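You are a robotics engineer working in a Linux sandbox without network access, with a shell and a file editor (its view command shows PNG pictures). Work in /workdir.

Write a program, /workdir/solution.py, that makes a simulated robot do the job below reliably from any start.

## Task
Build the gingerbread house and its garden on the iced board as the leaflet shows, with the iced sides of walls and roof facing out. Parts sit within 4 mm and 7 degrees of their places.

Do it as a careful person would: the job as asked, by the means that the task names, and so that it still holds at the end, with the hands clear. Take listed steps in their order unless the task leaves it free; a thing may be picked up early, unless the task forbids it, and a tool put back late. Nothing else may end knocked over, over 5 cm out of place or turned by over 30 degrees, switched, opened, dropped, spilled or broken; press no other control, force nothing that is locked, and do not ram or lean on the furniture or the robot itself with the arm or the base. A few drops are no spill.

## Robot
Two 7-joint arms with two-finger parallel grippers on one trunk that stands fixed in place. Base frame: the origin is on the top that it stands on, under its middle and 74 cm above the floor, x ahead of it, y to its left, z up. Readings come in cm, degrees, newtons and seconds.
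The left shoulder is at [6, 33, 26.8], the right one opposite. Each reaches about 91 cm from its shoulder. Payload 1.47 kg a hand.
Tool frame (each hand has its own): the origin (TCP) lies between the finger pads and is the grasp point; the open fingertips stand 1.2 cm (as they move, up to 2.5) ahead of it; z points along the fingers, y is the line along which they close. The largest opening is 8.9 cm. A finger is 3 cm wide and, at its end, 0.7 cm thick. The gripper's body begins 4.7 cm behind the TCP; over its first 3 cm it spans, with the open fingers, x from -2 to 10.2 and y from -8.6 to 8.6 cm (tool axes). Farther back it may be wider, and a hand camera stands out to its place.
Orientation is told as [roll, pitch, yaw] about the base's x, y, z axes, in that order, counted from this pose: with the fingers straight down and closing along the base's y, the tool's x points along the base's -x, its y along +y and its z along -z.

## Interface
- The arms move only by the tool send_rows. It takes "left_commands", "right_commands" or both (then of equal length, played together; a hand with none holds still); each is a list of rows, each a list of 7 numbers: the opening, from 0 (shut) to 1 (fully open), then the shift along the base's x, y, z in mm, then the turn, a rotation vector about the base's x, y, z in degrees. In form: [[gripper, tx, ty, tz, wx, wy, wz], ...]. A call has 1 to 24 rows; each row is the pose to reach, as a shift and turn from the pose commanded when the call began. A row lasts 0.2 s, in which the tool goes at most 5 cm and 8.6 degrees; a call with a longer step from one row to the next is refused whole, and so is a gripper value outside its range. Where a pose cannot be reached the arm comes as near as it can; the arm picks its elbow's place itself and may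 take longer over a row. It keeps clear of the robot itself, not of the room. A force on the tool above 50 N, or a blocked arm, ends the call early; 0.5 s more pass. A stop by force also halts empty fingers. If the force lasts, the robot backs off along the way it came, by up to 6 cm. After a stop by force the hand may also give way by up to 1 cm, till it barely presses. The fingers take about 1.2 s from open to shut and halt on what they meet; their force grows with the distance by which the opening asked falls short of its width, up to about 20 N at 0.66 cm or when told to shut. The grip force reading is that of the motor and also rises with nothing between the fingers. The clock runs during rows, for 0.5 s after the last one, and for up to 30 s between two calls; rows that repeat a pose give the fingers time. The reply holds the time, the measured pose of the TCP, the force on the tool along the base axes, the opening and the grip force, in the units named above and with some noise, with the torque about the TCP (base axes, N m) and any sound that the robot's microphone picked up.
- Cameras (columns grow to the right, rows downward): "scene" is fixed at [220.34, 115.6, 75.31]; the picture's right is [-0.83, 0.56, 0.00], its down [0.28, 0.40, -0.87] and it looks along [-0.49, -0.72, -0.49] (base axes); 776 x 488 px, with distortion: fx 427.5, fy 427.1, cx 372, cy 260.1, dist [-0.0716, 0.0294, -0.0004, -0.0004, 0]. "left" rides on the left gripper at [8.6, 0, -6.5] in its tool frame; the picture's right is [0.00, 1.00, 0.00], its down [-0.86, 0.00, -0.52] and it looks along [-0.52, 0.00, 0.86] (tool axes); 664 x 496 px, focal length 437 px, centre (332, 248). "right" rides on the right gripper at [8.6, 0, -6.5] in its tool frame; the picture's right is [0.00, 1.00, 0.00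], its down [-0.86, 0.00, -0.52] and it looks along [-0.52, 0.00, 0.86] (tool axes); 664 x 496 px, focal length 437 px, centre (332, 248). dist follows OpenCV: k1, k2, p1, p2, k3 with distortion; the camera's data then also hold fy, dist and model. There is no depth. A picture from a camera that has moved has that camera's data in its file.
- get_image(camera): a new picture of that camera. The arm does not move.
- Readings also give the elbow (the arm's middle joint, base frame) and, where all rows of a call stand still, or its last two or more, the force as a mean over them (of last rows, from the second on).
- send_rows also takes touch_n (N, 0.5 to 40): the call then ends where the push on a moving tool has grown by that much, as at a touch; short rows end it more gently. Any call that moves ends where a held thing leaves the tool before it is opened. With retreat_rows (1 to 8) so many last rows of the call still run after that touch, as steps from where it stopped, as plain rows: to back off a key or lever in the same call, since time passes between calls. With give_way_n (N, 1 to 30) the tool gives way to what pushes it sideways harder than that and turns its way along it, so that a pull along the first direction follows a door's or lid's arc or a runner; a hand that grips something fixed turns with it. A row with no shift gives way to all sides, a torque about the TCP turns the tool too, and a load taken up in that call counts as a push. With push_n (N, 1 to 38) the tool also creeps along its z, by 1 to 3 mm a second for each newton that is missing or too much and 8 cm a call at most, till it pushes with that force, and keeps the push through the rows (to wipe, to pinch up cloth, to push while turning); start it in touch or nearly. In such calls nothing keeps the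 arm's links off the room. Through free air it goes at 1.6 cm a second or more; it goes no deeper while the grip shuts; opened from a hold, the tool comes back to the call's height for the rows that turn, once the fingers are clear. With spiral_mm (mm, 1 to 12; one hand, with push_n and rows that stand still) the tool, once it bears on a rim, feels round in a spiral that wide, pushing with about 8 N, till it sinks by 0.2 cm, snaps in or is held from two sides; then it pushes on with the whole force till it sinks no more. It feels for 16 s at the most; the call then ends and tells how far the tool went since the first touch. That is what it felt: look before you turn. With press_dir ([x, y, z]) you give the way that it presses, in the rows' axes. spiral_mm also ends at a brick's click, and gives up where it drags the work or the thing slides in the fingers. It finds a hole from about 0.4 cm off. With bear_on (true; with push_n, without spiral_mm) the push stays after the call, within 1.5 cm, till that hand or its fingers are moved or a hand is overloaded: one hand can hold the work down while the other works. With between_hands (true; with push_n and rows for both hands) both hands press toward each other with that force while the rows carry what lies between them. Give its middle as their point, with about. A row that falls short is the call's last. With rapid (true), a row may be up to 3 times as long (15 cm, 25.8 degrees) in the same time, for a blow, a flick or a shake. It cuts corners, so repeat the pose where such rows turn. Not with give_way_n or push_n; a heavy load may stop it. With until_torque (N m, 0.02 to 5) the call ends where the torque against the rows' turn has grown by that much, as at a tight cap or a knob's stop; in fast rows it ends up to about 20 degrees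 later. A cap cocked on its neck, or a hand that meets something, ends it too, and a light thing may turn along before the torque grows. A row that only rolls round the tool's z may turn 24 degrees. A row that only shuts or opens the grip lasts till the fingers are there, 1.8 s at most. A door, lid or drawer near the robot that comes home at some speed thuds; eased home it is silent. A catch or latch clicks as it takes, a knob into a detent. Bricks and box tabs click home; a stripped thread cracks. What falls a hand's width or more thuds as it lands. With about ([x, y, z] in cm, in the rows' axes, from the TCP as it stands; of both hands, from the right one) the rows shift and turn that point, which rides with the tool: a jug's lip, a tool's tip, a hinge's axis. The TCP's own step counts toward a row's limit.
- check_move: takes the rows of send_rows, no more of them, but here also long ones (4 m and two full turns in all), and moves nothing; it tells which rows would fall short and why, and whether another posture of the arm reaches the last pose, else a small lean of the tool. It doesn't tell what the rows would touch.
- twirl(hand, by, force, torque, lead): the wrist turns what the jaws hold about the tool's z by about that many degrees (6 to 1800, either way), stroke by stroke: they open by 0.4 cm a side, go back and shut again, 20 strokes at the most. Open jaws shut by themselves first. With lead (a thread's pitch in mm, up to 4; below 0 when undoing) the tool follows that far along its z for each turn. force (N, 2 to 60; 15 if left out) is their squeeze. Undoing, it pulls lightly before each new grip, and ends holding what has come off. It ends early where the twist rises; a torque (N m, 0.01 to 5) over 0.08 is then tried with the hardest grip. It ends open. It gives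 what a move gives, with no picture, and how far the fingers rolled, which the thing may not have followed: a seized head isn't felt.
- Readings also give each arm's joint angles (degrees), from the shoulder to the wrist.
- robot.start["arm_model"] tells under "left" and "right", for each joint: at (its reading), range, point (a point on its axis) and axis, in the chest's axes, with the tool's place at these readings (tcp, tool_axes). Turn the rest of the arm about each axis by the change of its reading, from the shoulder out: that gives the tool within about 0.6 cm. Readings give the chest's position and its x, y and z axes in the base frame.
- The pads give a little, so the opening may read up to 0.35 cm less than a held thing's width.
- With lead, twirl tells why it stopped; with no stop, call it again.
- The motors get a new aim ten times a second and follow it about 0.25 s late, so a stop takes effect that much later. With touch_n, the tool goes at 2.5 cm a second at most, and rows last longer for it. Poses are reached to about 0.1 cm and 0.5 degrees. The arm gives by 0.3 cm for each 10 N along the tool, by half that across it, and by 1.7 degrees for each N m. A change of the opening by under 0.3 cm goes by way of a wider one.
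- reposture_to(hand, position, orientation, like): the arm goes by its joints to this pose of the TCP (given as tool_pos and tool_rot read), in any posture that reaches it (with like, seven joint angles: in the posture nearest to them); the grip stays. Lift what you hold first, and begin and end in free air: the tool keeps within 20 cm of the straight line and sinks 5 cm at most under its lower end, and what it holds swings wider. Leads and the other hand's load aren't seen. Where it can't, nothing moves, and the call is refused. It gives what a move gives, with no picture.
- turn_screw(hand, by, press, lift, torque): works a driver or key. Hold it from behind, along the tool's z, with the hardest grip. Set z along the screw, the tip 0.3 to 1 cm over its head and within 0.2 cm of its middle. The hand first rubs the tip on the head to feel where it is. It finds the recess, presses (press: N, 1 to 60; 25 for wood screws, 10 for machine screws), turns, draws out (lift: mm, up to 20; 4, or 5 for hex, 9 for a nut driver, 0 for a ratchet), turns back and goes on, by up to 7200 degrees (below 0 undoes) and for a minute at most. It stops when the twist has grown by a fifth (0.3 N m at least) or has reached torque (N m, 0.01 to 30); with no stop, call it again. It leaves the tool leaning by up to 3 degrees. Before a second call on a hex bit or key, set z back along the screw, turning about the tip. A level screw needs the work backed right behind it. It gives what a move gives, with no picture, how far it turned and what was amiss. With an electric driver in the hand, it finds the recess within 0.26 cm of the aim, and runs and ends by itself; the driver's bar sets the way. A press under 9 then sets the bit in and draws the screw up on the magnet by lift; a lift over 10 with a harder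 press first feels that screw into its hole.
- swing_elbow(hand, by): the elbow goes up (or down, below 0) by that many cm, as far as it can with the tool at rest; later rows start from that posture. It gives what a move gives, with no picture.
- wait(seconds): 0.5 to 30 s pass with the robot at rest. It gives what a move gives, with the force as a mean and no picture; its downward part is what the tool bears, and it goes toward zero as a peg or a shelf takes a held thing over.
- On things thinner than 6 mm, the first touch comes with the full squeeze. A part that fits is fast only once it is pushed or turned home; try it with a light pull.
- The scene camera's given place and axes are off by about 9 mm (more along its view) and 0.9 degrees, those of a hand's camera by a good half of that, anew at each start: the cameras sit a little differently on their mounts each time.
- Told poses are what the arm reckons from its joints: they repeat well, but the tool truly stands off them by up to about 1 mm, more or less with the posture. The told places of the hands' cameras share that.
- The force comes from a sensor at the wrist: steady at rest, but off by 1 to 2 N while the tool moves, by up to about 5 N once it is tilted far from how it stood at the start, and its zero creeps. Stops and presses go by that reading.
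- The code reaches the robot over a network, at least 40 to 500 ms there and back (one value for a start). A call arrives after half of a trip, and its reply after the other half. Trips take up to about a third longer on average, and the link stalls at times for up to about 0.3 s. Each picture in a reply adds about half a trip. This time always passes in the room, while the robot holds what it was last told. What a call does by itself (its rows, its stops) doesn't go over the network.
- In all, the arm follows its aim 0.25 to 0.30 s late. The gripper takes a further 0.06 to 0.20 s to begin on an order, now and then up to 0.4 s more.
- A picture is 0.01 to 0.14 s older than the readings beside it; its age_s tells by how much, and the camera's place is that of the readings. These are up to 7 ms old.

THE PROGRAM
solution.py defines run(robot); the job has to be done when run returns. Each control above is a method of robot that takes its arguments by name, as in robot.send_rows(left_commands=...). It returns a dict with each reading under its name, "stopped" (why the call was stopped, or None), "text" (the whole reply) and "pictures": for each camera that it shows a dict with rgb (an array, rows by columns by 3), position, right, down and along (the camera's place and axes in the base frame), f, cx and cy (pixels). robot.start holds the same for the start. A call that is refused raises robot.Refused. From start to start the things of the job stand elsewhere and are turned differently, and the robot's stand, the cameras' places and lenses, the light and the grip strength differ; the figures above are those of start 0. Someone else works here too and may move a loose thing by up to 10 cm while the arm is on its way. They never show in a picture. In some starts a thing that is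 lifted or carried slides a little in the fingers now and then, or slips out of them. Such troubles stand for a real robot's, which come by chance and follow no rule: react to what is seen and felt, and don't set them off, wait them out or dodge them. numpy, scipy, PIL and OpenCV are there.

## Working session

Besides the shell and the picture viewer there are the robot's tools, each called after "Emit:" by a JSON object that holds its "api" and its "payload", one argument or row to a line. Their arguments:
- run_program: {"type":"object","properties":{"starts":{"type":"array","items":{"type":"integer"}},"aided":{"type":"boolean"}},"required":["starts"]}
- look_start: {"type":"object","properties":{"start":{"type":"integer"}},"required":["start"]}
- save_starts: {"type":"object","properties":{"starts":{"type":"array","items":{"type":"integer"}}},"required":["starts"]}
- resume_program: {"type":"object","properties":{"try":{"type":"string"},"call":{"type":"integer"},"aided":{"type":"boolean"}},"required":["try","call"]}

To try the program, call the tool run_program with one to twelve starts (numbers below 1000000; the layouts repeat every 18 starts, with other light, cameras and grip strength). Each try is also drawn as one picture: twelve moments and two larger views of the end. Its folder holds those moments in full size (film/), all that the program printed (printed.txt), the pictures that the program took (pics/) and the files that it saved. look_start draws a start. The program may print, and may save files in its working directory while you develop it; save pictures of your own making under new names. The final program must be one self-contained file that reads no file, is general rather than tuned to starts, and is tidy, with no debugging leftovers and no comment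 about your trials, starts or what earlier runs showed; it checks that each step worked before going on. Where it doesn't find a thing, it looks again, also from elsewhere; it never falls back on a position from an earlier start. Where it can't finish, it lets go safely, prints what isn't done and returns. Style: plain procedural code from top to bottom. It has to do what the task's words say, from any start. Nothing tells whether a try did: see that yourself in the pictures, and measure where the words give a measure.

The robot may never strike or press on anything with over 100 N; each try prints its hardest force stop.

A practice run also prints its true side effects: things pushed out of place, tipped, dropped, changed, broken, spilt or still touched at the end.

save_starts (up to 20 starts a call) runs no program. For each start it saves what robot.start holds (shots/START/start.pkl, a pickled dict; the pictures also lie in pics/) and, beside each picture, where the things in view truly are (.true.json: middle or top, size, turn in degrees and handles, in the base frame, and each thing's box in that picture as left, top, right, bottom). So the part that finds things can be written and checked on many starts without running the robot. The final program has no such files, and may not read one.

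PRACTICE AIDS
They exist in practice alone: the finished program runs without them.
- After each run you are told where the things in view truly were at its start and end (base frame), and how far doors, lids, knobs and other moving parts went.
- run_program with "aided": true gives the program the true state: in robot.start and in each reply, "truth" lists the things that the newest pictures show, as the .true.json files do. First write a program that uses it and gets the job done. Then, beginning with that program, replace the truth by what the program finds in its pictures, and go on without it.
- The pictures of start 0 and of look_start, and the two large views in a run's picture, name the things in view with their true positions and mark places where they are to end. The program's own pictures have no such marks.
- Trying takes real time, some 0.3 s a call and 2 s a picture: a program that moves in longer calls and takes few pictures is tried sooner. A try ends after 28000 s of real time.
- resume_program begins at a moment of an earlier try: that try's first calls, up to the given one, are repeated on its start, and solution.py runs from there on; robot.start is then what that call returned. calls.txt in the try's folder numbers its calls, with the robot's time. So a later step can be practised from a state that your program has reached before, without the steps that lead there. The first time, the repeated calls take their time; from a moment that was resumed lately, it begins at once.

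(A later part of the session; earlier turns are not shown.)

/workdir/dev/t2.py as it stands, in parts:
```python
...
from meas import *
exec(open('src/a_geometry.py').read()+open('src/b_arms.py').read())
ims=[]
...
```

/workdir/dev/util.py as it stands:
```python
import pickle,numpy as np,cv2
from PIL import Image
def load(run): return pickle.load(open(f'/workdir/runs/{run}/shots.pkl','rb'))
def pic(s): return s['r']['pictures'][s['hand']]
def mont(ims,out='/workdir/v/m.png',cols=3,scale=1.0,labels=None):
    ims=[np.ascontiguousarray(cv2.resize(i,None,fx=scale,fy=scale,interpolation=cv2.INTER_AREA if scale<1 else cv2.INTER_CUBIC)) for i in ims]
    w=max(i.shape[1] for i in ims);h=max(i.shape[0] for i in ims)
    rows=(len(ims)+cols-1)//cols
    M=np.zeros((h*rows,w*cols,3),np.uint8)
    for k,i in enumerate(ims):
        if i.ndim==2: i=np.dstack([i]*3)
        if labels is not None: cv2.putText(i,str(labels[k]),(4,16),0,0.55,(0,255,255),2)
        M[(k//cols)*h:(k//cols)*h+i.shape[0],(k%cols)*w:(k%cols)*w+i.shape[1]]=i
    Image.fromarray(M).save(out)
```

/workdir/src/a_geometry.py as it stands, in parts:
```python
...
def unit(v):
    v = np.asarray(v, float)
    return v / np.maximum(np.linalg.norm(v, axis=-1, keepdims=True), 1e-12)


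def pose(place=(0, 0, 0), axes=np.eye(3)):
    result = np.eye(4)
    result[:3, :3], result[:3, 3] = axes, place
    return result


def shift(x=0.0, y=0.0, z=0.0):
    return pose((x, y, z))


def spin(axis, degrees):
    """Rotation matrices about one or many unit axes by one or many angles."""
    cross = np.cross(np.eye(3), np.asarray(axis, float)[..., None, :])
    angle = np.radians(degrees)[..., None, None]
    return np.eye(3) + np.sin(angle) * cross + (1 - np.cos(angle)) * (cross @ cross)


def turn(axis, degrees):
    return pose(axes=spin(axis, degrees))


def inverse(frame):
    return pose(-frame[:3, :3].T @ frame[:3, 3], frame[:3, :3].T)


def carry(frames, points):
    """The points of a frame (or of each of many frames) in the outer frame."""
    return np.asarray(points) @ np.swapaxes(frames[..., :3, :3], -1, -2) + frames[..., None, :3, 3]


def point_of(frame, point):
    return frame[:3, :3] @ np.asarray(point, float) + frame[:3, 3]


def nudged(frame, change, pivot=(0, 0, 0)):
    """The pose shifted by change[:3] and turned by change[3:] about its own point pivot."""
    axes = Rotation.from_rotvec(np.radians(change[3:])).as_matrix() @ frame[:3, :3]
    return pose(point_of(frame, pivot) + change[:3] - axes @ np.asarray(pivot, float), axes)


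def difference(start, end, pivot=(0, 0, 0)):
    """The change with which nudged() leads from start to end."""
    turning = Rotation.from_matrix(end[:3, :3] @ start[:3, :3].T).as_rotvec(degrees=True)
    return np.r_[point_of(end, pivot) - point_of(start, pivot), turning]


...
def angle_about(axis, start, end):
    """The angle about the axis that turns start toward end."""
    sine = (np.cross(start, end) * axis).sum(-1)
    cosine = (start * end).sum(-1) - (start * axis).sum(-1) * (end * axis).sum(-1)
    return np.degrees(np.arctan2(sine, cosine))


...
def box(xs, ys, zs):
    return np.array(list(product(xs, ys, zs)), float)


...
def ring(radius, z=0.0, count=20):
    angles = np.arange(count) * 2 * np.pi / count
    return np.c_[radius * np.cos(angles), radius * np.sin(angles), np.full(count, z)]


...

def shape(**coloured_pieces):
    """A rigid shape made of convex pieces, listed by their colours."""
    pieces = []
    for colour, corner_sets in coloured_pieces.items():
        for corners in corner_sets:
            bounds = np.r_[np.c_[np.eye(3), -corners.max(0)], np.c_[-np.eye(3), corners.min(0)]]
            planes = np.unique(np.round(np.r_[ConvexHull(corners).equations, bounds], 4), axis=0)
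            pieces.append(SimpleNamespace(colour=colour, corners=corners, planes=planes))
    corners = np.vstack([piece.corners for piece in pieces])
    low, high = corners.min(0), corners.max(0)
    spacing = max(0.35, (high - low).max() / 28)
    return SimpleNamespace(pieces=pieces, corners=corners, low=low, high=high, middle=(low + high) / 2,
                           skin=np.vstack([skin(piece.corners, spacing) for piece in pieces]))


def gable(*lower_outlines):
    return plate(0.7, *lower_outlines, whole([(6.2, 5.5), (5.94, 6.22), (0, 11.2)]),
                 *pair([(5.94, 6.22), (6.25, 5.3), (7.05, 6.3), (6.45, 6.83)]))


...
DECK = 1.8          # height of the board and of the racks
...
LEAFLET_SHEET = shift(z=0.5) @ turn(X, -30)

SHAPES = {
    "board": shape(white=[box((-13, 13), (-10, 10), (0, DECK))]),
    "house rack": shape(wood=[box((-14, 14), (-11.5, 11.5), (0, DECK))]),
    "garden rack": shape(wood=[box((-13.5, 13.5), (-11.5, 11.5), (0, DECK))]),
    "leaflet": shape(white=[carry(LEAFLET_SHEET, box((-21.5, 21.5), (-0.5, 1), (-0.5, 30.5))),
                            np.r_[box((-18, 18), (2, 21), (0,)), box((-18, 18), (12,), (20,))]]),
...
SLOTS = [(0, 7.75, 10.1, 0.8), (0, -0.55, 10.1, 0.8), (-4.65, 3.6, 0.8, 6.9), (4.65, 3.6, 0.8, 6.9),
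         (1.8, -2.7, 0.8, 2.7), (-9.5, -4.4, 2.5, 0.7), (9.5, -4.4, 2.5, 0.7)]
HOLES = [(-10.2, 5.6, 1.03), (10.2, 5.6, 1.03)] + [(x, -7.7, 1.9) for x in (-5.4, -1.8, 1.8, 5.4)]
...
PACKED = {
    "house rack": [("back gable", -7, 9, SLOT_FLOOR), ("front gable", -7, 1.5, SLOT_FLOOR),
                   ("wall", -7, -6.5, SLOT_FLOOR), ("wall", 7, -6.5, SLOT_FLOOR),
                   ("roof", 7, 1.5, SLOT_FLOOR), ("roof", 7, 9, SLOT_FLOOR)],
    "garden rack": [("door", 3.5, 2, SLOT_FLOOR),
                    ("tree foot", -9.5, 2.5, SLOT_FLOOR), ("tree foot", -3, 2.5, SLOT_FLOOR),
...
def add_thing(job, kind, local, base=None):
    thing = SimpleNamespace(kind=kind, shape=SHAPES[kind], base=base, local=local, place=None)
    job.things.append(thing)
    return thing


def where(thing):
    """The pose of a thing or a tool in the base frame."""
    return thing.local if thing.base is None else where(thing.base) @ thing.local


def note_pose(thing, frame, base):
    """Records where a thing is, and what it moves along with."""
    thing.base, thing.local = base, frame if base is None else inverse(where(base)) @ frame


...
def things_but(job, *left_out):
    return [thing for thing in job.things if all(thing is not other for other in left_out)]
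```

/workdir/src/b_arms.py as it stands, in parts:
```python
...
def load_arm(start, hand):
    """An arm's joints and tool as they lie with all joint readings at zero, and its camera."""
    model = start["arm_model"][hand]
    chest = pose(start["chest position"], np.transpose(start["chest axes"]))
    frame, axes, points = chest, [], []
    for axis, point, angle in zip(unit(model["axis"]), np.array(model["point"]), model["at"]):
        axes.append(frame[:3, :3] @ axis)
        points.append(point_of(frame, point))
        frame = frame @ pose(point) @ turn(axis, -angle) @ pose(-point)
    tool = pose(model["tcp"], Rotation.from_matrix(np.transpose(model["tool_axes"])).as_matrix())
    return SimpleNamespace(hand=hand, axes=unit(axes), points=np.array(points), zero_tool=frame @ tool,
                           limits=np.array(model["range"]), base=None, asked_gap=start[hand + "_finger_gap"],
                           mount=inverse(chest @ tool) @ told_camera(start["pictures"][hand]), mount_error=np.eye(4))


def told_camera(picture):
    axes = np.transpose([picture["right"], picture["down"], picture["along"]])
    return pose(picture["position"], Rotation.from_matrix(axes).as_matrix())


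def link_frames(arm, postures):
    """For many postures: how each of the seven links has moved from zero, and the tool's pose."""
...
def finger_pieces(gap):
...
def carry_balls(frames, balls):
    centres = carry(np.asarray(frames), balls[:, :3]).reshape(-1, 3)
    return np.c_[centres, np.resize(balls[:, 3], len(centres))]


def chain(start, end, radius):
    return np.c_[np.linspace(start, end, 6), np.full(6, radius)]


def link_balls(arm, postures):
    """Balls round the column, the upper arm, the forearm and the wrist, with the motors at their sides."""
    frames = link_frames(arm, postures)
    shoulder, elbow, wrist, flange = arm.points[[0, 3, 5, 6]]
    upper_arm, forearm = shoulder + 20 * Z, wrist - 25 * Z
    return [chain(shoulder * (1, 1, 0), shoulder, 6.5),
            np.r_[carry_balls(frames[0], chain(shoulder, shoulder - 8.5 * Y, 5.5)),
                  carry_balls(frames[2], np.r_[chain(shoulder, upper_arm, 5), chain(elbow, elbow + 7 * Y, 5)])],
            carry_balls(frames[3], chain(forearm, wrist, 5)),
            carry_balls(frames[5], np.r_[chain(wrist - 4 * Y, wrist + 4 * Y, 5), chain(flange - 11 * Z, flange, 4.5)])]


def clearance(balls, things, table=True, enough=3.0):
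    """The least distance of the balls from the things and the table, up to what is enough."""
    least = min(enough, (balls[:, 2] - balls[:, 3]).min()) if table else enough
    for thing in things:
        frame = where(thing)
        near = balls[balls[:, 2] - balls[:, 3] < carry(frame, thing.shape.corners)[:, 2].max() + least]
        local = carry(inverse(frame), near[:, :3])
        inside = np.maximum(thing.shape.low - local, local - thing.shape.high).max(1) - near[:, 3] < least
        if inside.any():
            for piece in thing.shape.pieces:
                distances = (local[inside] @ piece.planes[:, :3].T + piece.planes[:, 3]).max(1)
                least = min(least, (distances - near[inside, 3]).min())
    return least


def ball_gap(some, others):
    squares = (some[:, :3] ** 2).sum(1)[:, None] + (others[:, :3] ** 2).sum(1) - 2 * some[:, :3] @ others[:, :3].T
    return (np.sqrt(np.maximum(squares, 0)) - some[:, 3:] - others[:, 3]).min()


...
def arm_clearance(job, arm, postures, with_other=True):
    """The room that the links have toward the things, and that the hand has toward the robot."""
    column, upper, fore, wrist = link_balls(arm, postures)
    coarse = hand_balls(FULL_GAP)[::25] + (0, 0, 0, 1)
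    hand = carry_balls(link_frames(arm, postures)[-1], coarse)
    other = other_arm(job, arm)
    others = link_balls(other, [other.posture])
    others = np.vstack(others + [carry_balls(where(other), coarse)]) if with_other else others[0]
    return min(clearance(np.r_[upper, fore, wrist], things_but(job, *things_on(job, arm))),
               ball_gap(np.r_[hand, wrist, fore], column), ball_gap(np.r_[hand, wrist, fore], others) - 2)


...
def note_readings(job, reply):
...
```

View /workdir/v/m.png

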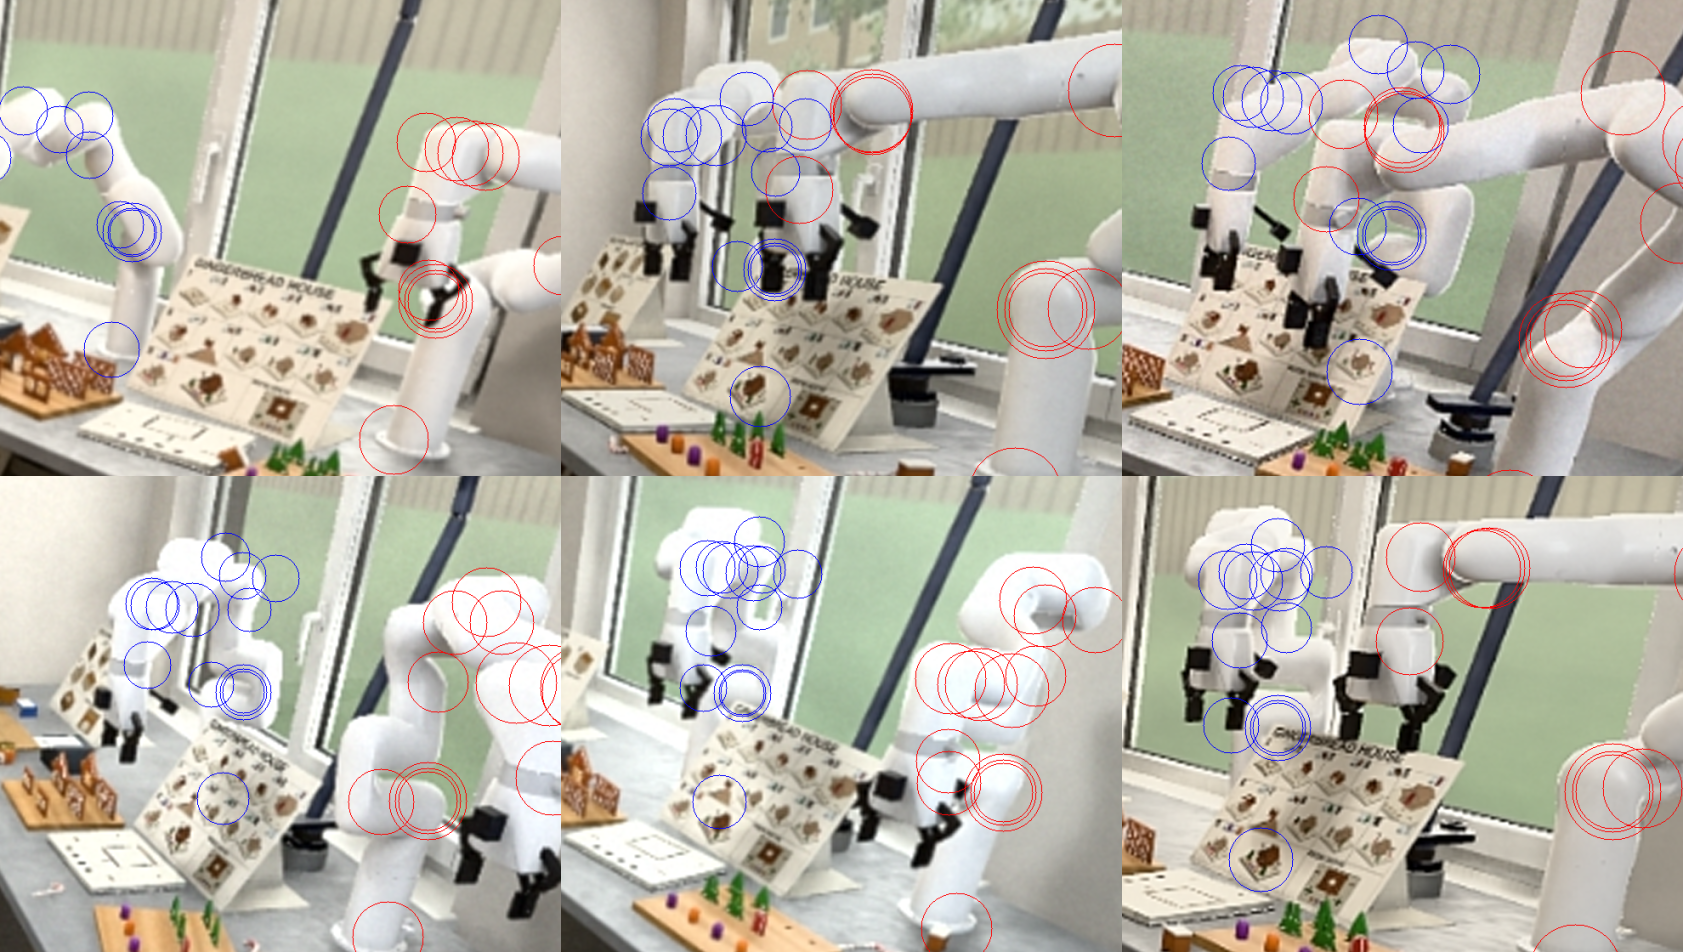

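```bash
cd /workdir && python3 - <<'E'
s=open('src/b_arms.py').read()
a=s.index('def link_balls');b=s.index('def clearance')
s=s[:a]+'''def link_balls(arm, postures):
    """Balls round the column, the upper arm, the forearm and the wrist, with the motors at their sides."""
    frames = link_frames(arm, postures)
    shoulder, elbow, wrist, flange = arm.points[[0, 3, 5, 6]]
    outward = np.sign(shoulder[1]) * Y
    shoulder_motor, elbow_motor = shoulder - 8.5 * outward, elbow + 7.5 * outward
    return [chain(shoulder * (1, 1, 0), shoulder, 6.5),
            np.r_[carry_balls(frames[1], chain(shoulder_motor, shoulder_motor + 10 * Z, 5)),
                  carry_balls(frames[2], np.r_[chain(shoulder + 10 * Z, elbow, 5), chain(elbow, elbow_motor, 5)])],
            carry_balls(frames[3], chain(wrist - 25 * Z, wrist, 5)),
            carry_balls(frames[5], np.r_[chain(wrist - 4 * Y, wrist + 4 * Y, 5.5), chain(flange - 11 * Z, flange, 5)])]


'''+s[b:]
s=s.replace('''               ball_gap(np.r_[hand, wrist, fore], column), ball''','''               ball_gap(np.r_[hand, wrist], column), ball''')
open('src/b_arms.py','w').write(s)
s=open('src/a_geometry.py').read()
s=s.replace('''SHAPES = {
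''','''SHAPES = {
    "trunk": shape(dark=[box((-13, 4.3), (-5, 5), (0, 10)), box((-4, 2), (-2.5, 2.5), (10, 100)),
                         box((-60, -15), (-150, 150), (0, 150))]),   # with the unseen room behind it
''')
a=s.index('def shape(');b=s.index('def gable')
s=s[:a]+'''def facets(pieces, count=500):
    """Points spread evenly over the outside of the pieces, each with its normal and its colour."""
    triangles, normals, colours = [], [], []
    for piece in pieces:
        hull = ConvexHull(piece.corners)
        triangles += list(piece.corners[hull.simplices])
        normals += list(hull.equations[:, :3])
        colours += [piece.colour] * len(hull.simplices)
    a, b, c = np.swapaxes(triangles, 0, 1)
    areas = np.cumsum(np.linalg.norm(np.cross(b - a, c - a), axis=1))
    steps = np.arange(count) + 0.5
    k = np.searchsorted(areas, steps / count * areas[-1])
    u, v = np.sqrt(steps * 0.7549 % 1)[:, None], (steps * 0.5698 % 1)[:, None]
    points, normals = a[k] + u * (b[k] - a[k] + v * (c[k] - b[k])), np.array(normals)[k]
    outside = np.all([depth_in(piece, points + 0.03 * normals) < 0 for piece in pieces], axis=0)
    return SimpleNamespace(points=points[outside], normals=normals[outside], colours=np.array(colours)[k][outside])


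def depth_in(piece, points):
    """How deep the points lie in a convex piece; below zero outside."""
    return -(points @ piece.planes[:, :3].T + piece.planes[:, 3]).max(1)


def shape(**coloured_pieces):
    """A rigid shape made of convex pieces, listed by their colours."""
    pieces = []
    for colour, corner_sets in coloured_pieces.items():
        for corners in corner_sets:
            bounds = np.r_[np.c_[np.eye(3), -corners.max(0)], np.c_[-np.eye(3), corners.min(0)]]
            planes = np.unique(np.round(np.r_[ConvexHull(corners).equations, bounds], 4), axis=0)
            pieces.append(SimpleNamespace(colour=colour, corners=corners, planes=planes))
    corners = np.vstack([piece.corners for piece in pieces])
    low, high = corners.min(0), corners.max(0)
    spacing = max(0.35, (high - low).max() / 28)
    return SimpleNamespace(pieces=pieces, corners=corners, low=low, high=high, middle=(low + high) / 2,
                           skin=np.vstack([skin(piece.corners, spacing) for piece in pieces]), facets=facets(pieces))


'''+s[b:]
open('src/a_geometry.py','w').write(s)
s=open('src/b_arms.py').read()
s=s.replace('''                distances = (local[inside] @ piece.planes[:, :3].T + piece.planes[:, 3]).max(1)
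                least = min(least, (distances - near[inside, 3]).min())
''','''                least = min(least, (-depth_in(piece, local[inside]) - near[inside, 3]).min())
''')
open('src/b_arms.py','w').write(s)
E
cat > src/c_vision.py <<'E'
# ---------------------------------------------------------------- pictures

@lru_cache(maxsize=None)
def finger_shape(gap):
    return shape(dark=finger_pieces(gap))


def take_picture(job, arm):
    picture = job.robot.get_image(camera=arm.hand)["pictures"][arm.hand]
    told = told_camera(picture)
    fingers = SimpleNamespace(shape=finger_shape(round(arm.gap, 1)), base=None, local=told @ inverse(arm.mount))
    return SimpleNamespace(arm=arm, told=told, eye=told @ arm.mount_error, fingers=fingers, maps={},
                           rgb=np.asarray(picture["rgb"], np.float32), focal=picture["f"],
                           centre=np.array([picture["cx"], picture["cy"]]) - 0.5)


def project(view, points, eye=None):
    """The pixels at which points of the base frame show."""
    eye = view.eye if eye is None else eye
    seen = (points - eye[:3, 3]) @ eye[:3, :3]
    return seen[..., :2] / np.maximum(seen[..., 2:], 0.5) * view.focal + view.centre


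def on_plane(view, pixel, height):
    ray = view.eye[:3, :3] @ np.r_[(pixel - view.centre) / view.focal, 1]
    return view.eye[:3, 3] + ray * (height - view.eye[2, 3]) / min(ray[2], -0.05)


def sample(image, pixels):
    """The values of an image at a grid of pixels; zero outside."""
    return cv2.remap(image, np.asarray(pixels, np.float32), None, cv2.INTER_LINEAR)


def in_picture(view, pixels, margin=0):
    return ((pixels >= margin) & (pixels <= np.array(view.rgb.shape[1::-1]) - 1 - margin)).all(-1)


def blur(image, sigma):
    return cv2.GaussianBlur(image, (0, 0), sigma)


def morph(image, operation, size, outline=cv2.MORPH_RECT):
    return cv2.morphologyEx(image, operation, cv2.getStructuringElement(outline, (int(size) | 1,) * 2))


def ramp(values, zero, one):
    return np.clip((values - zero) / (one - zero), 0, 1)


def silhouettes(view, things, widened=0):
    """A mask of the pixels that the things cover."""
    mask = np.zeros(view.rgb.shape[:2], np.uint8)
    for thing in things:
        for piece in thing.shape.pieces:
            corners = carry(where(thing), piece.corners)
            if ((corners - view.eye[:3, 3]) @ view.eye[:3, 2]).min() > 1:
                cv2.fillConvexPoly(mask, cv2.convexHull(project(view, corners).round().astype(np.int32)), 1)
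    return morph(mask, cv2.MORPH_DILATE, 2 * widened) > 0


def hidden(eye, points, things, margin=0.0):
    """Which points can't be seen from the eye because one of the things is in the way."""
    result = np.zeros(len(points), bool)
    for thing in things:
        to_thing = inverse(where(thing))
        starts, end = carry(to_thing, points), point_of(to_thing, eye[:3, 3])
        for piece in thing.shape.pieces:
            outside = starts @ piece.planes[:, :3].T + piece.planes[:, 3] - margin
            rate = (end - starts) @ piece.planes[:, :3].T + 1e-9
            enters = np.where(rate < 0, -outside / rate, 0).max(1)
            leaves = np.where(rate > 0, -outside / rate, 1).min(1)
            result |= np.maximum(enters, 0.005) < leaves
    return result


def colour_map(view, colour):
    """For each pixel, from 0 to 1, how much it looks like one of the kit's colours."""
    if not view.maps:
        red, green, blue = np.moveaxis(np.log(blur(view.rgb, 0.8) + 8), 2, 0)
        light = (red + green + blue) / 3
        grey = (np.abs(red - green) < 0.15) & (np.abs(green - blue) < 0.15) & (light > 4.6)
        cast = [np.median(tint[grey]) if grey.mean() > 0.03 else 0 for tint in (red - green, green - blue)]
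        reddish, yellowish = red - green - cast[0], green - blue - cast[1]
        tinted, lit = ramp(np.hypot(reddish, yellowish), 0.15, 0.35), ramp(np.maximum(red, green), 3.4, 3.8)
        per_cm = view.focal * -min(view.eye[2, 2], -0.5) / max(view.eye[2, 3] - 2, 12)
        bright = ramp(light - morph(light, cv2.MORPH_OPEN, 4.5 * per_cm), 0.06, 0.2) * (1 - tinted)
        stripes = ramp(reddish - 2 * np.abs(yellowish), 0.04, 0.16) * ramp(red, 4.4, 4.8)
        paper = morph(blue, cv2.MORPH_CLOSE, 5 * per_cm)
        baked = ramp(reddish - 0.25 * yellowish, 0.19, 0.31) * ramp(yellowish - 0.4 * reddish, 0.0, 0.2) * lit
        view.maps.update(
            brown=baked, orange=baked * ramp(red, 4.5, 4.8), white=np.maximum(bright, 0.4 * (1 - tinted)),
            wood=ramp(np.abs(reddish) + np.abs(yellowish), 0.2, 0.55) * lit,
            green=ramp(-reddish, 0.05, 0.35) * lit,
            red=ramp(reddish - yellowish, 0.1, 0.5) * ramp(yellowish, -0.3, -0.1) * lit,
            purple=ramp(-yellowish, 0.0, 0.4) * ramp(reddish, 0.1, 0.3) * lit,
            stripes=stripes, ink=ramp(paper - blue, 0.3, 1.1) * ramp(paper, 4.7, 5.1),
            candy=np.maximum(bright, morph(stripes, cv2.MORPH_CLOSE, 1.4 * per_cm)))
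    return view.maps[colour].astype(np.float32, copy=False)


# ---------------------------------------------------------------- fitting shapes to pictures

def edges_near(view, points, normals, inside, reach):
    """Looks along each normal for the place where the map `inside` falls off.

    Gives a mask of the points for which there is one, and the pixels of the edges.
    """
    steps = np.arange(-reach - 3, reach + 3.01, 0.5)
    start, rows = project(view, points), np.arange(len(points))
    lines = start[:, None] + normals[:, None] * steps[:, None]
    values = cv2.blur(sample(inside, lines), (3, 1))
    fall = values[:, :-12] + values[:, 3:-9] - values[:, 9:-3] - values[:, 12:]
    rough = np.argmax(fall * (1 - 0.5 * (steps[6:-6] / reach) ** 2), axis=1)
    change = np.linalg.norm(np.gradient(cv2.GaussianBlur(sample(view.rgb, lines), (9, 1), 1.5), axis=1), axis=2)
    peak = rough + 2 + np.argmax(change[rows[:, None], rough[:, None] + np.arange(2, 11)], axis=1)
    before, at, after = (change[rows, peak + k] for k in (-1, 0, 1))
    fine = steps[peak] + np.clip(0.25 * (after - before) / np.maximum(2 * at - before - after, 1e-3), -0.5, 0.5)
    found = (fall[rows, rough] > 0.6) & in_picture(view, lines).all(1)
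    return found, start + normals * fine[:, None]


def outline(view, form, frame):
    """Points of a shape on its outline in a view, with outward normals in the picture and colours."""
    points, normals, colours = [np.zeros((0, 3))], [np.zeros((0, 2))], []
    for piece in form.pieces:
        pixels = project(view, carry(frame, piece.corners))
        order = cv2.convexHull(pixels.astype(np.float32), returnPoints=False)[:, 0]
        order = np.r_[order, order[0]]
        sides = np.diff(pixels[order], axis=0)
        way = np.r_[0, np.cumsum(np.linalg.norm(sides, axis=1))]
        marks = np.arange(1, way[-1], max(3.5, way[-1] / 250))
        points.append(np.transpose([np.interp(marks, way, column) for column in piece.corners[order].T]))
        normals.append(unit(sides[np.searchsorted(way, marks) - 1][:, ::-1] * (1, -1)))
        colours += [piece.colour] * len(marks)
    points, normals = np.vstack(points), np.vstack(normals)
    beside = carry(frame, points) + 0.1 * normals @ view.eye[:3, :2].T
    beyond = beside + 20 * unit(beside - view.eye[:3, 3])
    colours, free = np.array(colours), ~hidden(view.eye, beside, [SimpleNamespace(shape=form, base=None, local=frame)])
    for colour in set(colours):
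        alike = SimpleNamespace(pieces=[piece for piece in form.pieces if piece.colour == colour])
        free &= (colours != colour) | ~hidden(view.eye, beyond, [SimpleNamespace(shape=alike, base=None, local=frame)])
    return points[free], normals[free], colours[free]


def rims():
    """Points on the rims of the board's slots and holes, with their outward directions."""
    points, outward = [], []
    for x, y, diameter in HOLES:
        points += list(ring(diameter / 2, DECK, 16) + (x, y, 0))
        outward += list(ring(1, count=16))
    for (x, y, *size), (across, along), side in product(SLOTS, ((X, Y), (Y, X)), (-1, 1)):
        half = np.r_[size, 0] / 2
        for way in np.linspace(0.22 - half @ along, half @ along - 0.22, int(3 + 2 * half @ along)):
            points.append((x, y, DECK) + side * across * half + way * along)
            outward.append(side * across)
    return np.array(points), np.array(outward)


RIMS = rims()


def edge_marks(job, view, thing, frame, reach):
    """The edges of a thing that a view shows near where they would be at this pose."""
    if thing.kind == "board":
        points, outward = RIMS
        along = project(view, carry(frame, points + 0.01 * np.cross(outward, Z))) - project(view, carry(frame, points))
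        normals, colours = unit(along[:, ::-1] * (1, -1)), np.full(len(points), "ink")
    else:
        points, normals, colours = outline(view, thing.shape, frame)
    placed = carry(frame, points)
    visible = in_picture(view, project(view, placed), reach + 3)
    visible[visible] = ~hidden(view.eye, placed[visible], things_but(job, thing), 0.12)
    visible[visible] = ~hidden(view.eye, placed[visible], [view.fingers], 0.12)
    found, pixels = np.zeros(len(points), bool), np.zeros((len(points), 2))
    for colour in set(colours[visible]):
        these = visible & (colours == colour)
        found[these], pixels[these] = edges_near(view, placed[these], normals[these], colour_map(view, colour), reach)
    return SimpleNamespace(view=view, points=placed[found], pixels=pixels[found], normals=normals[found],
                           sought=visible.sum())


def misses(marks, motion=np.eye(4), eye=None):
    """By how many pixels the model's edges, after a motion, lie outside the ones that were seen."""
    return ((project(marks.view, carry(motion, marks.points), eye) - marks.pixels) * marks.normals).sum(1)


def agreement(all_marks):
    """The share of the edges in sight that lie where the model has them."""
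    agreeing = sum((np.abs(misses(marks)) < 1.8).sum() for marks in all_marks)
    return agreeing / max(sum(marks.sought for marks in all_marks), 15)


def fit(job, views, thing, leeway, reaches=(8, 5, 3), riders=(), axes=np.eye(3)):
    """Moves the record of a thing onto its edges in the views, and tells how well they agree.

    The leeway is how far it may be off along and about the given axes. Riders move with it.
    """
    start = where(thing)

    def all_marks(reach):
        return [edge_marks(job, view, one, where(one), reach) for view in views for one in (thing, *riders)]

    def moved(x):
        change = x[:6] * leeway
        return nudged(start, np.r_[axes @ change[:3], axes @ change[3:]], thing.shape.middle)

    def residuals(x, seen, undo):
        return np.concatenate([misses(marks, moved(x) @ undo) + 0.15 * x[6] for marks in seen])

    x = np.zeros(7)
    for reach in reaches:
        x = solve(residuals, x, reach / 4, all_marks(reach), inverse(where(thing)))
        note_pose(thing, moved(x), thing.base)
    return agreement(all_marks(3))


def solve(residuals, x, scale, *arguments):
    """Least squares that discounts outliers and holds each unknown to about one unit."""
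    for _ in range(6):
        now = residuals(x, *arguments)
        slopes = np.transpose([(residuals(x + 1e-3 * step, *arguments) - now) / 1e-3 for step in np.eye(len(x))])
        weighted = slopes.T / (scale ** 2 + now ** 2)
        x = x - np.linalg.solve(weighted @ slopes + np.eye(len(x)), weighted @ now + x)
    return x


def likeness(views, form, frames):
    """For many poses of a shape: how much of its colours the views show where it would be."""
    facet, scores = form.facets, 0.0
    points, normals = carry(frames, facet.points), facet.normals @ np.swapaxes(frames[:, :3, :3], 1, 2)
    for view in views:
        sight = view.eye[:3, 3] - points
        distance = np.linalg.norm(sight, axis=2)
        facing = np.maximum((sight * normals).sum(2), 0) / distance
        pixels = project(view, points)
        for colour in set(facet.colours):
            if ("evidence", colour) not in view.maps:
                evidence = (2 * colour_map(view, colour) - 1) * ~silhouettes(view, [view.fingers], 3)
                view.maps["evidence", colour] = evidence.astype(np.float32)
            these = facet.colours == colour
            scores += (sample(view.maps["evidence", colour], pixels[:, these]) * facing[:, these]).sum(1)
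    return 4 * scores / len(facet.points) / len(views)


def search(views, form, guesses, leeway, axes=np.eye(3), keep=4):
    """The likeliest poses of a shape, best first, by refining the best guesses in ever smaller steps."""
    guesses, random, found = np.array(guesses), np.random.default_rng(0), []
    scores = np.concatenate([likeness(views, form, some) for some in np.array_split(guesses, len(guesses) // 300 + 1)])
    for best in guesses[np.argsort(-scores)[:keep]]:
        for scale in 0.8 ** np.arange(12):
            changes = random.normal(size=(50, 6)) * leeway * scale
            changes[0] = 0
            changes = np.c_[changes[:, :3] @ axes.T, changes[:, 3:] @ axes.T]
            tried = likeness(views, form, np.array([nudged(best, change, form.middle) for change in changes]))
            best = nudged(best, changes[np.argsort(-tried)[:4]].mean(0), form.middle)
        found.append((likeness(views, form, best[None])[0], best))
    return sorted(found, key=lambda entry: -entry[0])


def calibrate(job, arm, views):
    """Finds how a hand's camera really sits, from views of the board with the wrist turned."""
    start_board, start_error = where(job.board), arm.mount_error

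    def unpack(x):
        return (nudged(start_board, x[:6] * (1, 1, 0.01, 0.02, 0.02, 3)),
                start_error @ nudged(np.eye(4), x[6:12] * (0.5, 0.5, 0.5, 1, 1, 1)))

    def residuals(x, seen, undo):
        board, error = unpack(x)
        return np.concatenate([misses(marks, board @ back, marks.view.told @ error) + 0.3 * x[12]
                               for marks, back in zip(seen, undo)])

    seen, undo = [], []
    for view in views:
        job.board.local = locate([view], board_pattern(), start_board)[1]
        if fit(job, [view], job.board, (1, 1, 0.5, 1, 1, 3), (6, 4, 3)) > 0.5:
            seen.append(edge_marks(job, view, job.board, job.board.local, 3))
            undo.append(inverse(job.board.local))
    job.board.local = start_board
    if len(seen) < 3:
        return False
    x = np.zeros(13)
    for scale in (10, 1):
        x = solve(residuals, x, scale, seen, undo)
    job.board.local, arm.mount_error = unpack(x)
    return np.median(np.abs(residuals(x, seen, undo))) < 0.7


# ---------------------------------------------------------------- finding the large things

PLAN_CORNER, PLAN_SIZE, PLAN_SCALE = np.array([-20, -100]), (120, 200), 2.5


def plan_view(views, colour, height):
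    """A colour's map as seen from straight above at a height: rows along x, columns along y."""
    cells = np.indices((np.array(PLAN_SIZE) * PLAN_SCALE).astype(int)).transpose(1, 2, 0) / PLAN_SCALE + PLAN_CORNER
    points = np.dstack([cells, np.full(cells.shape[:2], height)])
    total, weight = 0.0, 1e-3
    for view in views:
        pixels, free = project(view, points), np.float32(~silhouettes(view, [view.fingers], 25))
        total = total + sample(blur(colour_map(view, colour), 1.5) * free, pixels)
        weight = weight + sample(free, pixels)
    return total / weight


def locate(views, pattern, near=None):
    """The score and the pose on the table at which a pattern matches the views best.

    A pattern is a list of layers: a colour, a height, spots that have the colour, spots that don't.
    """
    plans = [blur(plan_view(views, colour, height), 0.8) for colour, height, _, _ in pattern]
    radius = int(max(np.linalg.norm(np.r_[have, lack], axis=1).max() for _, _, have, lack in pattern) * PLAN_SCALE) + 2
    yaws = np.arange(0, 360, 4) if near is None else angle_about(Z, X, near[:3, 0]) + np.arange(-4, 5, 2)
    best = (-np.inf, None)
    for yaw in yaws:
        score = 0.0
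        for plan, (_, _, have, lack) in zip(plans, pattern):
            kernel = np.zeros((2 * radius + 1,) * 2, np.float32)
            for spots, sign in ((have, 1), (lack, -1)):
                cells = np.round(spots @ spin(Z, yaw)[:2, :2].T * PLAN_SCALE).astype(int) + radius
                np.add.at(kernel, tuple(cells.T), sign / len(spots) / len(pattern))
            score = score + cv2.filter2D(plan, -1, kernel, borderType=cv2.BORDER_CONSTANT)
        if score.max() > best[0]:
            cell = np.array(np.unravel_index(score.argmax(), score.shape))
            best = (score.max(), shift(*(cell / PLAN_SCALE + PLAN_CORNER)) @ turn(Z, yaw))
    return best


def patch(x, y, width, depth, spacing=0.4):
    return np.array(list(product(np.linspace(x - width / 2, x + width / 2, int(width / spacing) + 2),
                                 np.linspace(y - depth / 2, y + depth / 2, int(depth / spacing) + 2))))


def surround(x, y, width, depth, by):
    spots = patch(0, 0, width + 2 * by, depth + 2 * by)
    return spots[(np.abs(spots) > (width / 2, depth / 2)).any(1)] + (x, y)


def board_pattern():
    cuts = SLOTS + [(x, y, 0.85 * diameter, 0.85 * diameter) for x, y, diameter in HOLES]
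    return [("ink", DECK, np.vstack([patch(x, y, w - 0.3, d - 0.3) for x, y, w, d in cuts]),
             np.vstack([surround(x, y, w + 1, d + 1, 1.2) for x, y, w, d in cuts]))]


def rack_pattern(kind):
    width, depth, _ = SHAPES[kind].high - SHAPES[kind].low
    packed = [(SHAPES[part], x, y) for part, x, y, _ in PACKED[kind]]
    layers = [("wood", DECK, surround(0, 0, width - 6, depth - 6, 2.7), surround(0, 0, width + 1, depth + 1, 1.5))]
    for colour in sorted({form.pieces[0].colour for form, _, _ in packed} & {"brown", "green", "purple"}):
        cuts = [(x, y, form.high[0], form.high[1]) for form, x, y in packed if form.pieces[0].colour == colour]
        layers.append((colour, 3.2, np.vstack([patch(*cut) for cut in cuts]), patch(0, 0, width, depth, 1.0)))
    return layers


def leaflet_pattern():
    """The title and the rows of drawings, by their height on the sheet, their middles and their width."""
    rows = [(4.5, (-16.2, -2.5, 11.9), 2.5), (13.5, (-16, 0, 8.2, 16.2), 2.0), (22, (-7.3, 0.3, 8, 16), 2.0),
            (28.4, (-14, -6, 2, 7), 6.0)]
    layers = []
    for height, middles, width in rows:
        _, y, z = point_of(LEAFLET_SHEET, (0, 0, height))
        blanks = (14, 17, 19) if height > 27 else (-10, 5.5, 18.5) if height < 9 else (-20.3, -12, -4, 4, 12)
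        layers.append(("ink", z, np.vstack([patch(x, y, width, 0.5) for x in middles]),
                       np.vstack([patch(x, y, 0.8, 1.0) for x in blanks])))
    return layers


E
cat > dev/off.py <<'E'
import sys,time; sys.path.insert(0,'dev')
from util import *
import glob
for f in sorted(glob.glob('src/*.py')): exec(open(f).read())
np.set_printoptions(precision=2,suppress=True,linewidth=170)
class Fake:
    def get_image(self,camera): return dict(pictures={camera:self.p})
def mkjob(d):
    job=SimpleNamespace(robot=Fake(),arms=[load_arm(d,h) for h in('left','right')],things=[]);note_readings(job,d);return job
def mkview(job,l):
    p=dict(l['pic']);p['rgb']=cv2.imdecode(p['rgb'],1);job.robot.p=p
    arm=job.arms[l['hand']=='right'];arm.gap=l['gap'];arm.local=l['tool'];arm.posture=l['q']
    v=take_picture(job,arm);v.name=l['name'];return v
def yaw(T): return angle_about(Z,X,T[:3,0])
def draw(job,v,things=None,sc=1,crop=None):
    im=cv2.resize(v.rgb.astype(np.uint8),None,fx=sc,fy=sc,interpolation=cv2.INTER_CUBIC)
    for t in things or job.things:
        if t.kind=='trunk':continue
        P=carry(where(t),RIMS[0] if t.kind=='board' else outline(v,t.shape,where(t))[0])
        P=P[~hidden(v.eye,P,things_but(job,t)+[v.fingers])]
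        for q in (project(v,P)+.5)*sc-.5:
            if abs(q).max()<5000: cv2.circle(im,tuple(np.round(q).astype(int).tolist()),1 if sc>1 else 0,(0,0,255),-1)
    if crop:
        q=((project(v,point_of(where(things[0]),things[0].shape.middle)))*sc).astype(int);q=np.clip(q,crop,np.array(im.shape[1::-1])-crop)
        im=im[q[1]-crop:q[1]+crop,q[0]-crop:q[0]+crop]
    return im
E
cat > dev/t3.py <<'E'
exec(open('dev/off.py').read())
ims=[]
for r in('005_start0','005_start8'):
    D=pickle.load(open(f'runs/{r}/log.pkl','rb'));job=mkjob(D['start']);V=[mkview(job,l) for l in D['log']]
    sv=[v for v in V if v.name=='survey']
    t=time.time();sc,T=locate(sv[1:2],board_pattern());print(sc,T[:3,3],yaw(T),time.time()-t, 'none',locate(sv[5:6],board_pattern())[0],locate(sv[0:1],board_pattern())[0])
    job.board=add_thing(job,'board',T)
    for k in range(7):
        sc,T=locate(sv[k:k+1],leaflet_pattern());print('leaf',k,sc,T[:3,3],yaw(T))
    for arm in job.arms[::-1]:
        t=time.time();print(calibrate(job,arm,[v for v in V if v.arm is arm and v.name in('cal','survey')]),difference(np.eye(4),arm.mount_error),job.board.local[:3,3],yaw(job.board.local),time.time()-t)
    for v in V: v.eye=v.told@v.arm.mount_error
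    for k,p in(('leaflet',leaflet_pattern()),('house rack',rack_pattern('house rack')),('garden rack',rack_pattern('garden rack'))):
        t=time.time();sc,T=locate(sv,p);print(k,sc,T[:3,3],yaw(T),time.time()-t);th=add_thing(job,k,T)
        if k in PACKED:
            R=[add_thing(job,n,shift(x,y,z),th) for n,x,y,z in PACKED[k]]
            t=time.time();print(fit(job,sv,th,(1,1,.02,.01,.01,3),riders=R),where(R[0])[:3,3],yaw(th.local),time.time()-t)
    ims+=[draw(job,sv[k]) for k in(0,1,4 if r[-1]=='0' else 6)]
mont(ims)
E
python3 dev/t3.py
```

```text
0.42530695 [44.8  4.8  0. ] 104.0 0.6545331478118896 none 0.1067612 0.14293638
leaf 0 0.1601528 [ 38.  -51.2   0. ] -64.0
leaf 1 0.28988382 [28.4  2.4  0. ] 84.0
leaf 2 0.33944175 [28.4  3.2  0. ] 84.0
leaf 3 0.18016519 [24. 12.  0.] -104.0
leaf 4 0.0811936 [38.8 19.2  0. ] 48.00000000000001
leaf 5 0.11551975 [56.4 44.4  0. ] 44.0
leaf 6 0.29045814 [27.6  3.2  0. ] 84.0
True [-0.53 -0.39 -0.03  0.28 -0.09  0.22] [44.32  5.66 -0.  ] 102.2275382132124 0.4606049060821533
True [-0.11  0.14 -0.57  0.51 -0.01  0.52] [44.32  5.67 -0.  ] 102.11658882372879 0.5065927505493164
leaflet 0.44705668 [28.   3.2  0. ] 84.0 2.157315254211426
house rack 0.59464854 [ 44.4 -26.4   0. ] 84.0 1.6353306770324707
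0.9516014234875445 [ 35.18 -33.06   0.63] 85.73013909743823 0.548656702041626
garden rack 0.8065964 [46.  36.8  0. ] 92.0 2.5485734939575195
0.8384171475680132 [44.15 40.51  0.65] 91.09741756596397 0.9997143745422363
0.48524982 [40. -6.  0.] 136.0 0.5845088958740234 none 0.04084938 0.32966655
leaf 0 0.2145845 [ 30.8 -21.6   0. ] 132.0
leaf 1 0.2522579 [ 30.4 -29.2   0. ] -48.000000000000036
leaf 2 0.31767106 [ 31.6 -21.2   0. ] 132.0
leaf 3 0.13353412 [56.4 -0.4  0. ] 84.0
leaf 4 0.15692548 [23.6 30.8  0. ] -48.000000000000036
leaf 5 0.037339624 [22.4 27.2  0. ] 28.0
leaf 6 0.20619726 [-6.  34.4  0. ] -123.99999999999997
True [ 0.18 -0.28 -0.38  0.05  0.12  0.55] [40.28 -5.74 -0.  ] 135.26263914109356 0.42392849922180176
True [ 0.3   0.44  0.57 -0.13  0.29 -0.01] [40.26 -5.74 -0.  ] 135.1325045612737 0.5109579563140869
leaflet 0.43464732 [ 31.6 -21.2   0. ] 132.0 2.0958359241485596
house rack 0.60233855 [ 62.8 -27.6   0. ] 124.0 1.558478832244873
0.8664495114006515 [ 59.44 -38.89   0.67] 124.41677356256687 0.5427181720733643
garden rack 0.7927058 [22. 16.  0.] 136.0 2.373349666595459
0.957459556620731 [17.96 17.38  0.61] 134.9019437833569 1.0003516674041748
```

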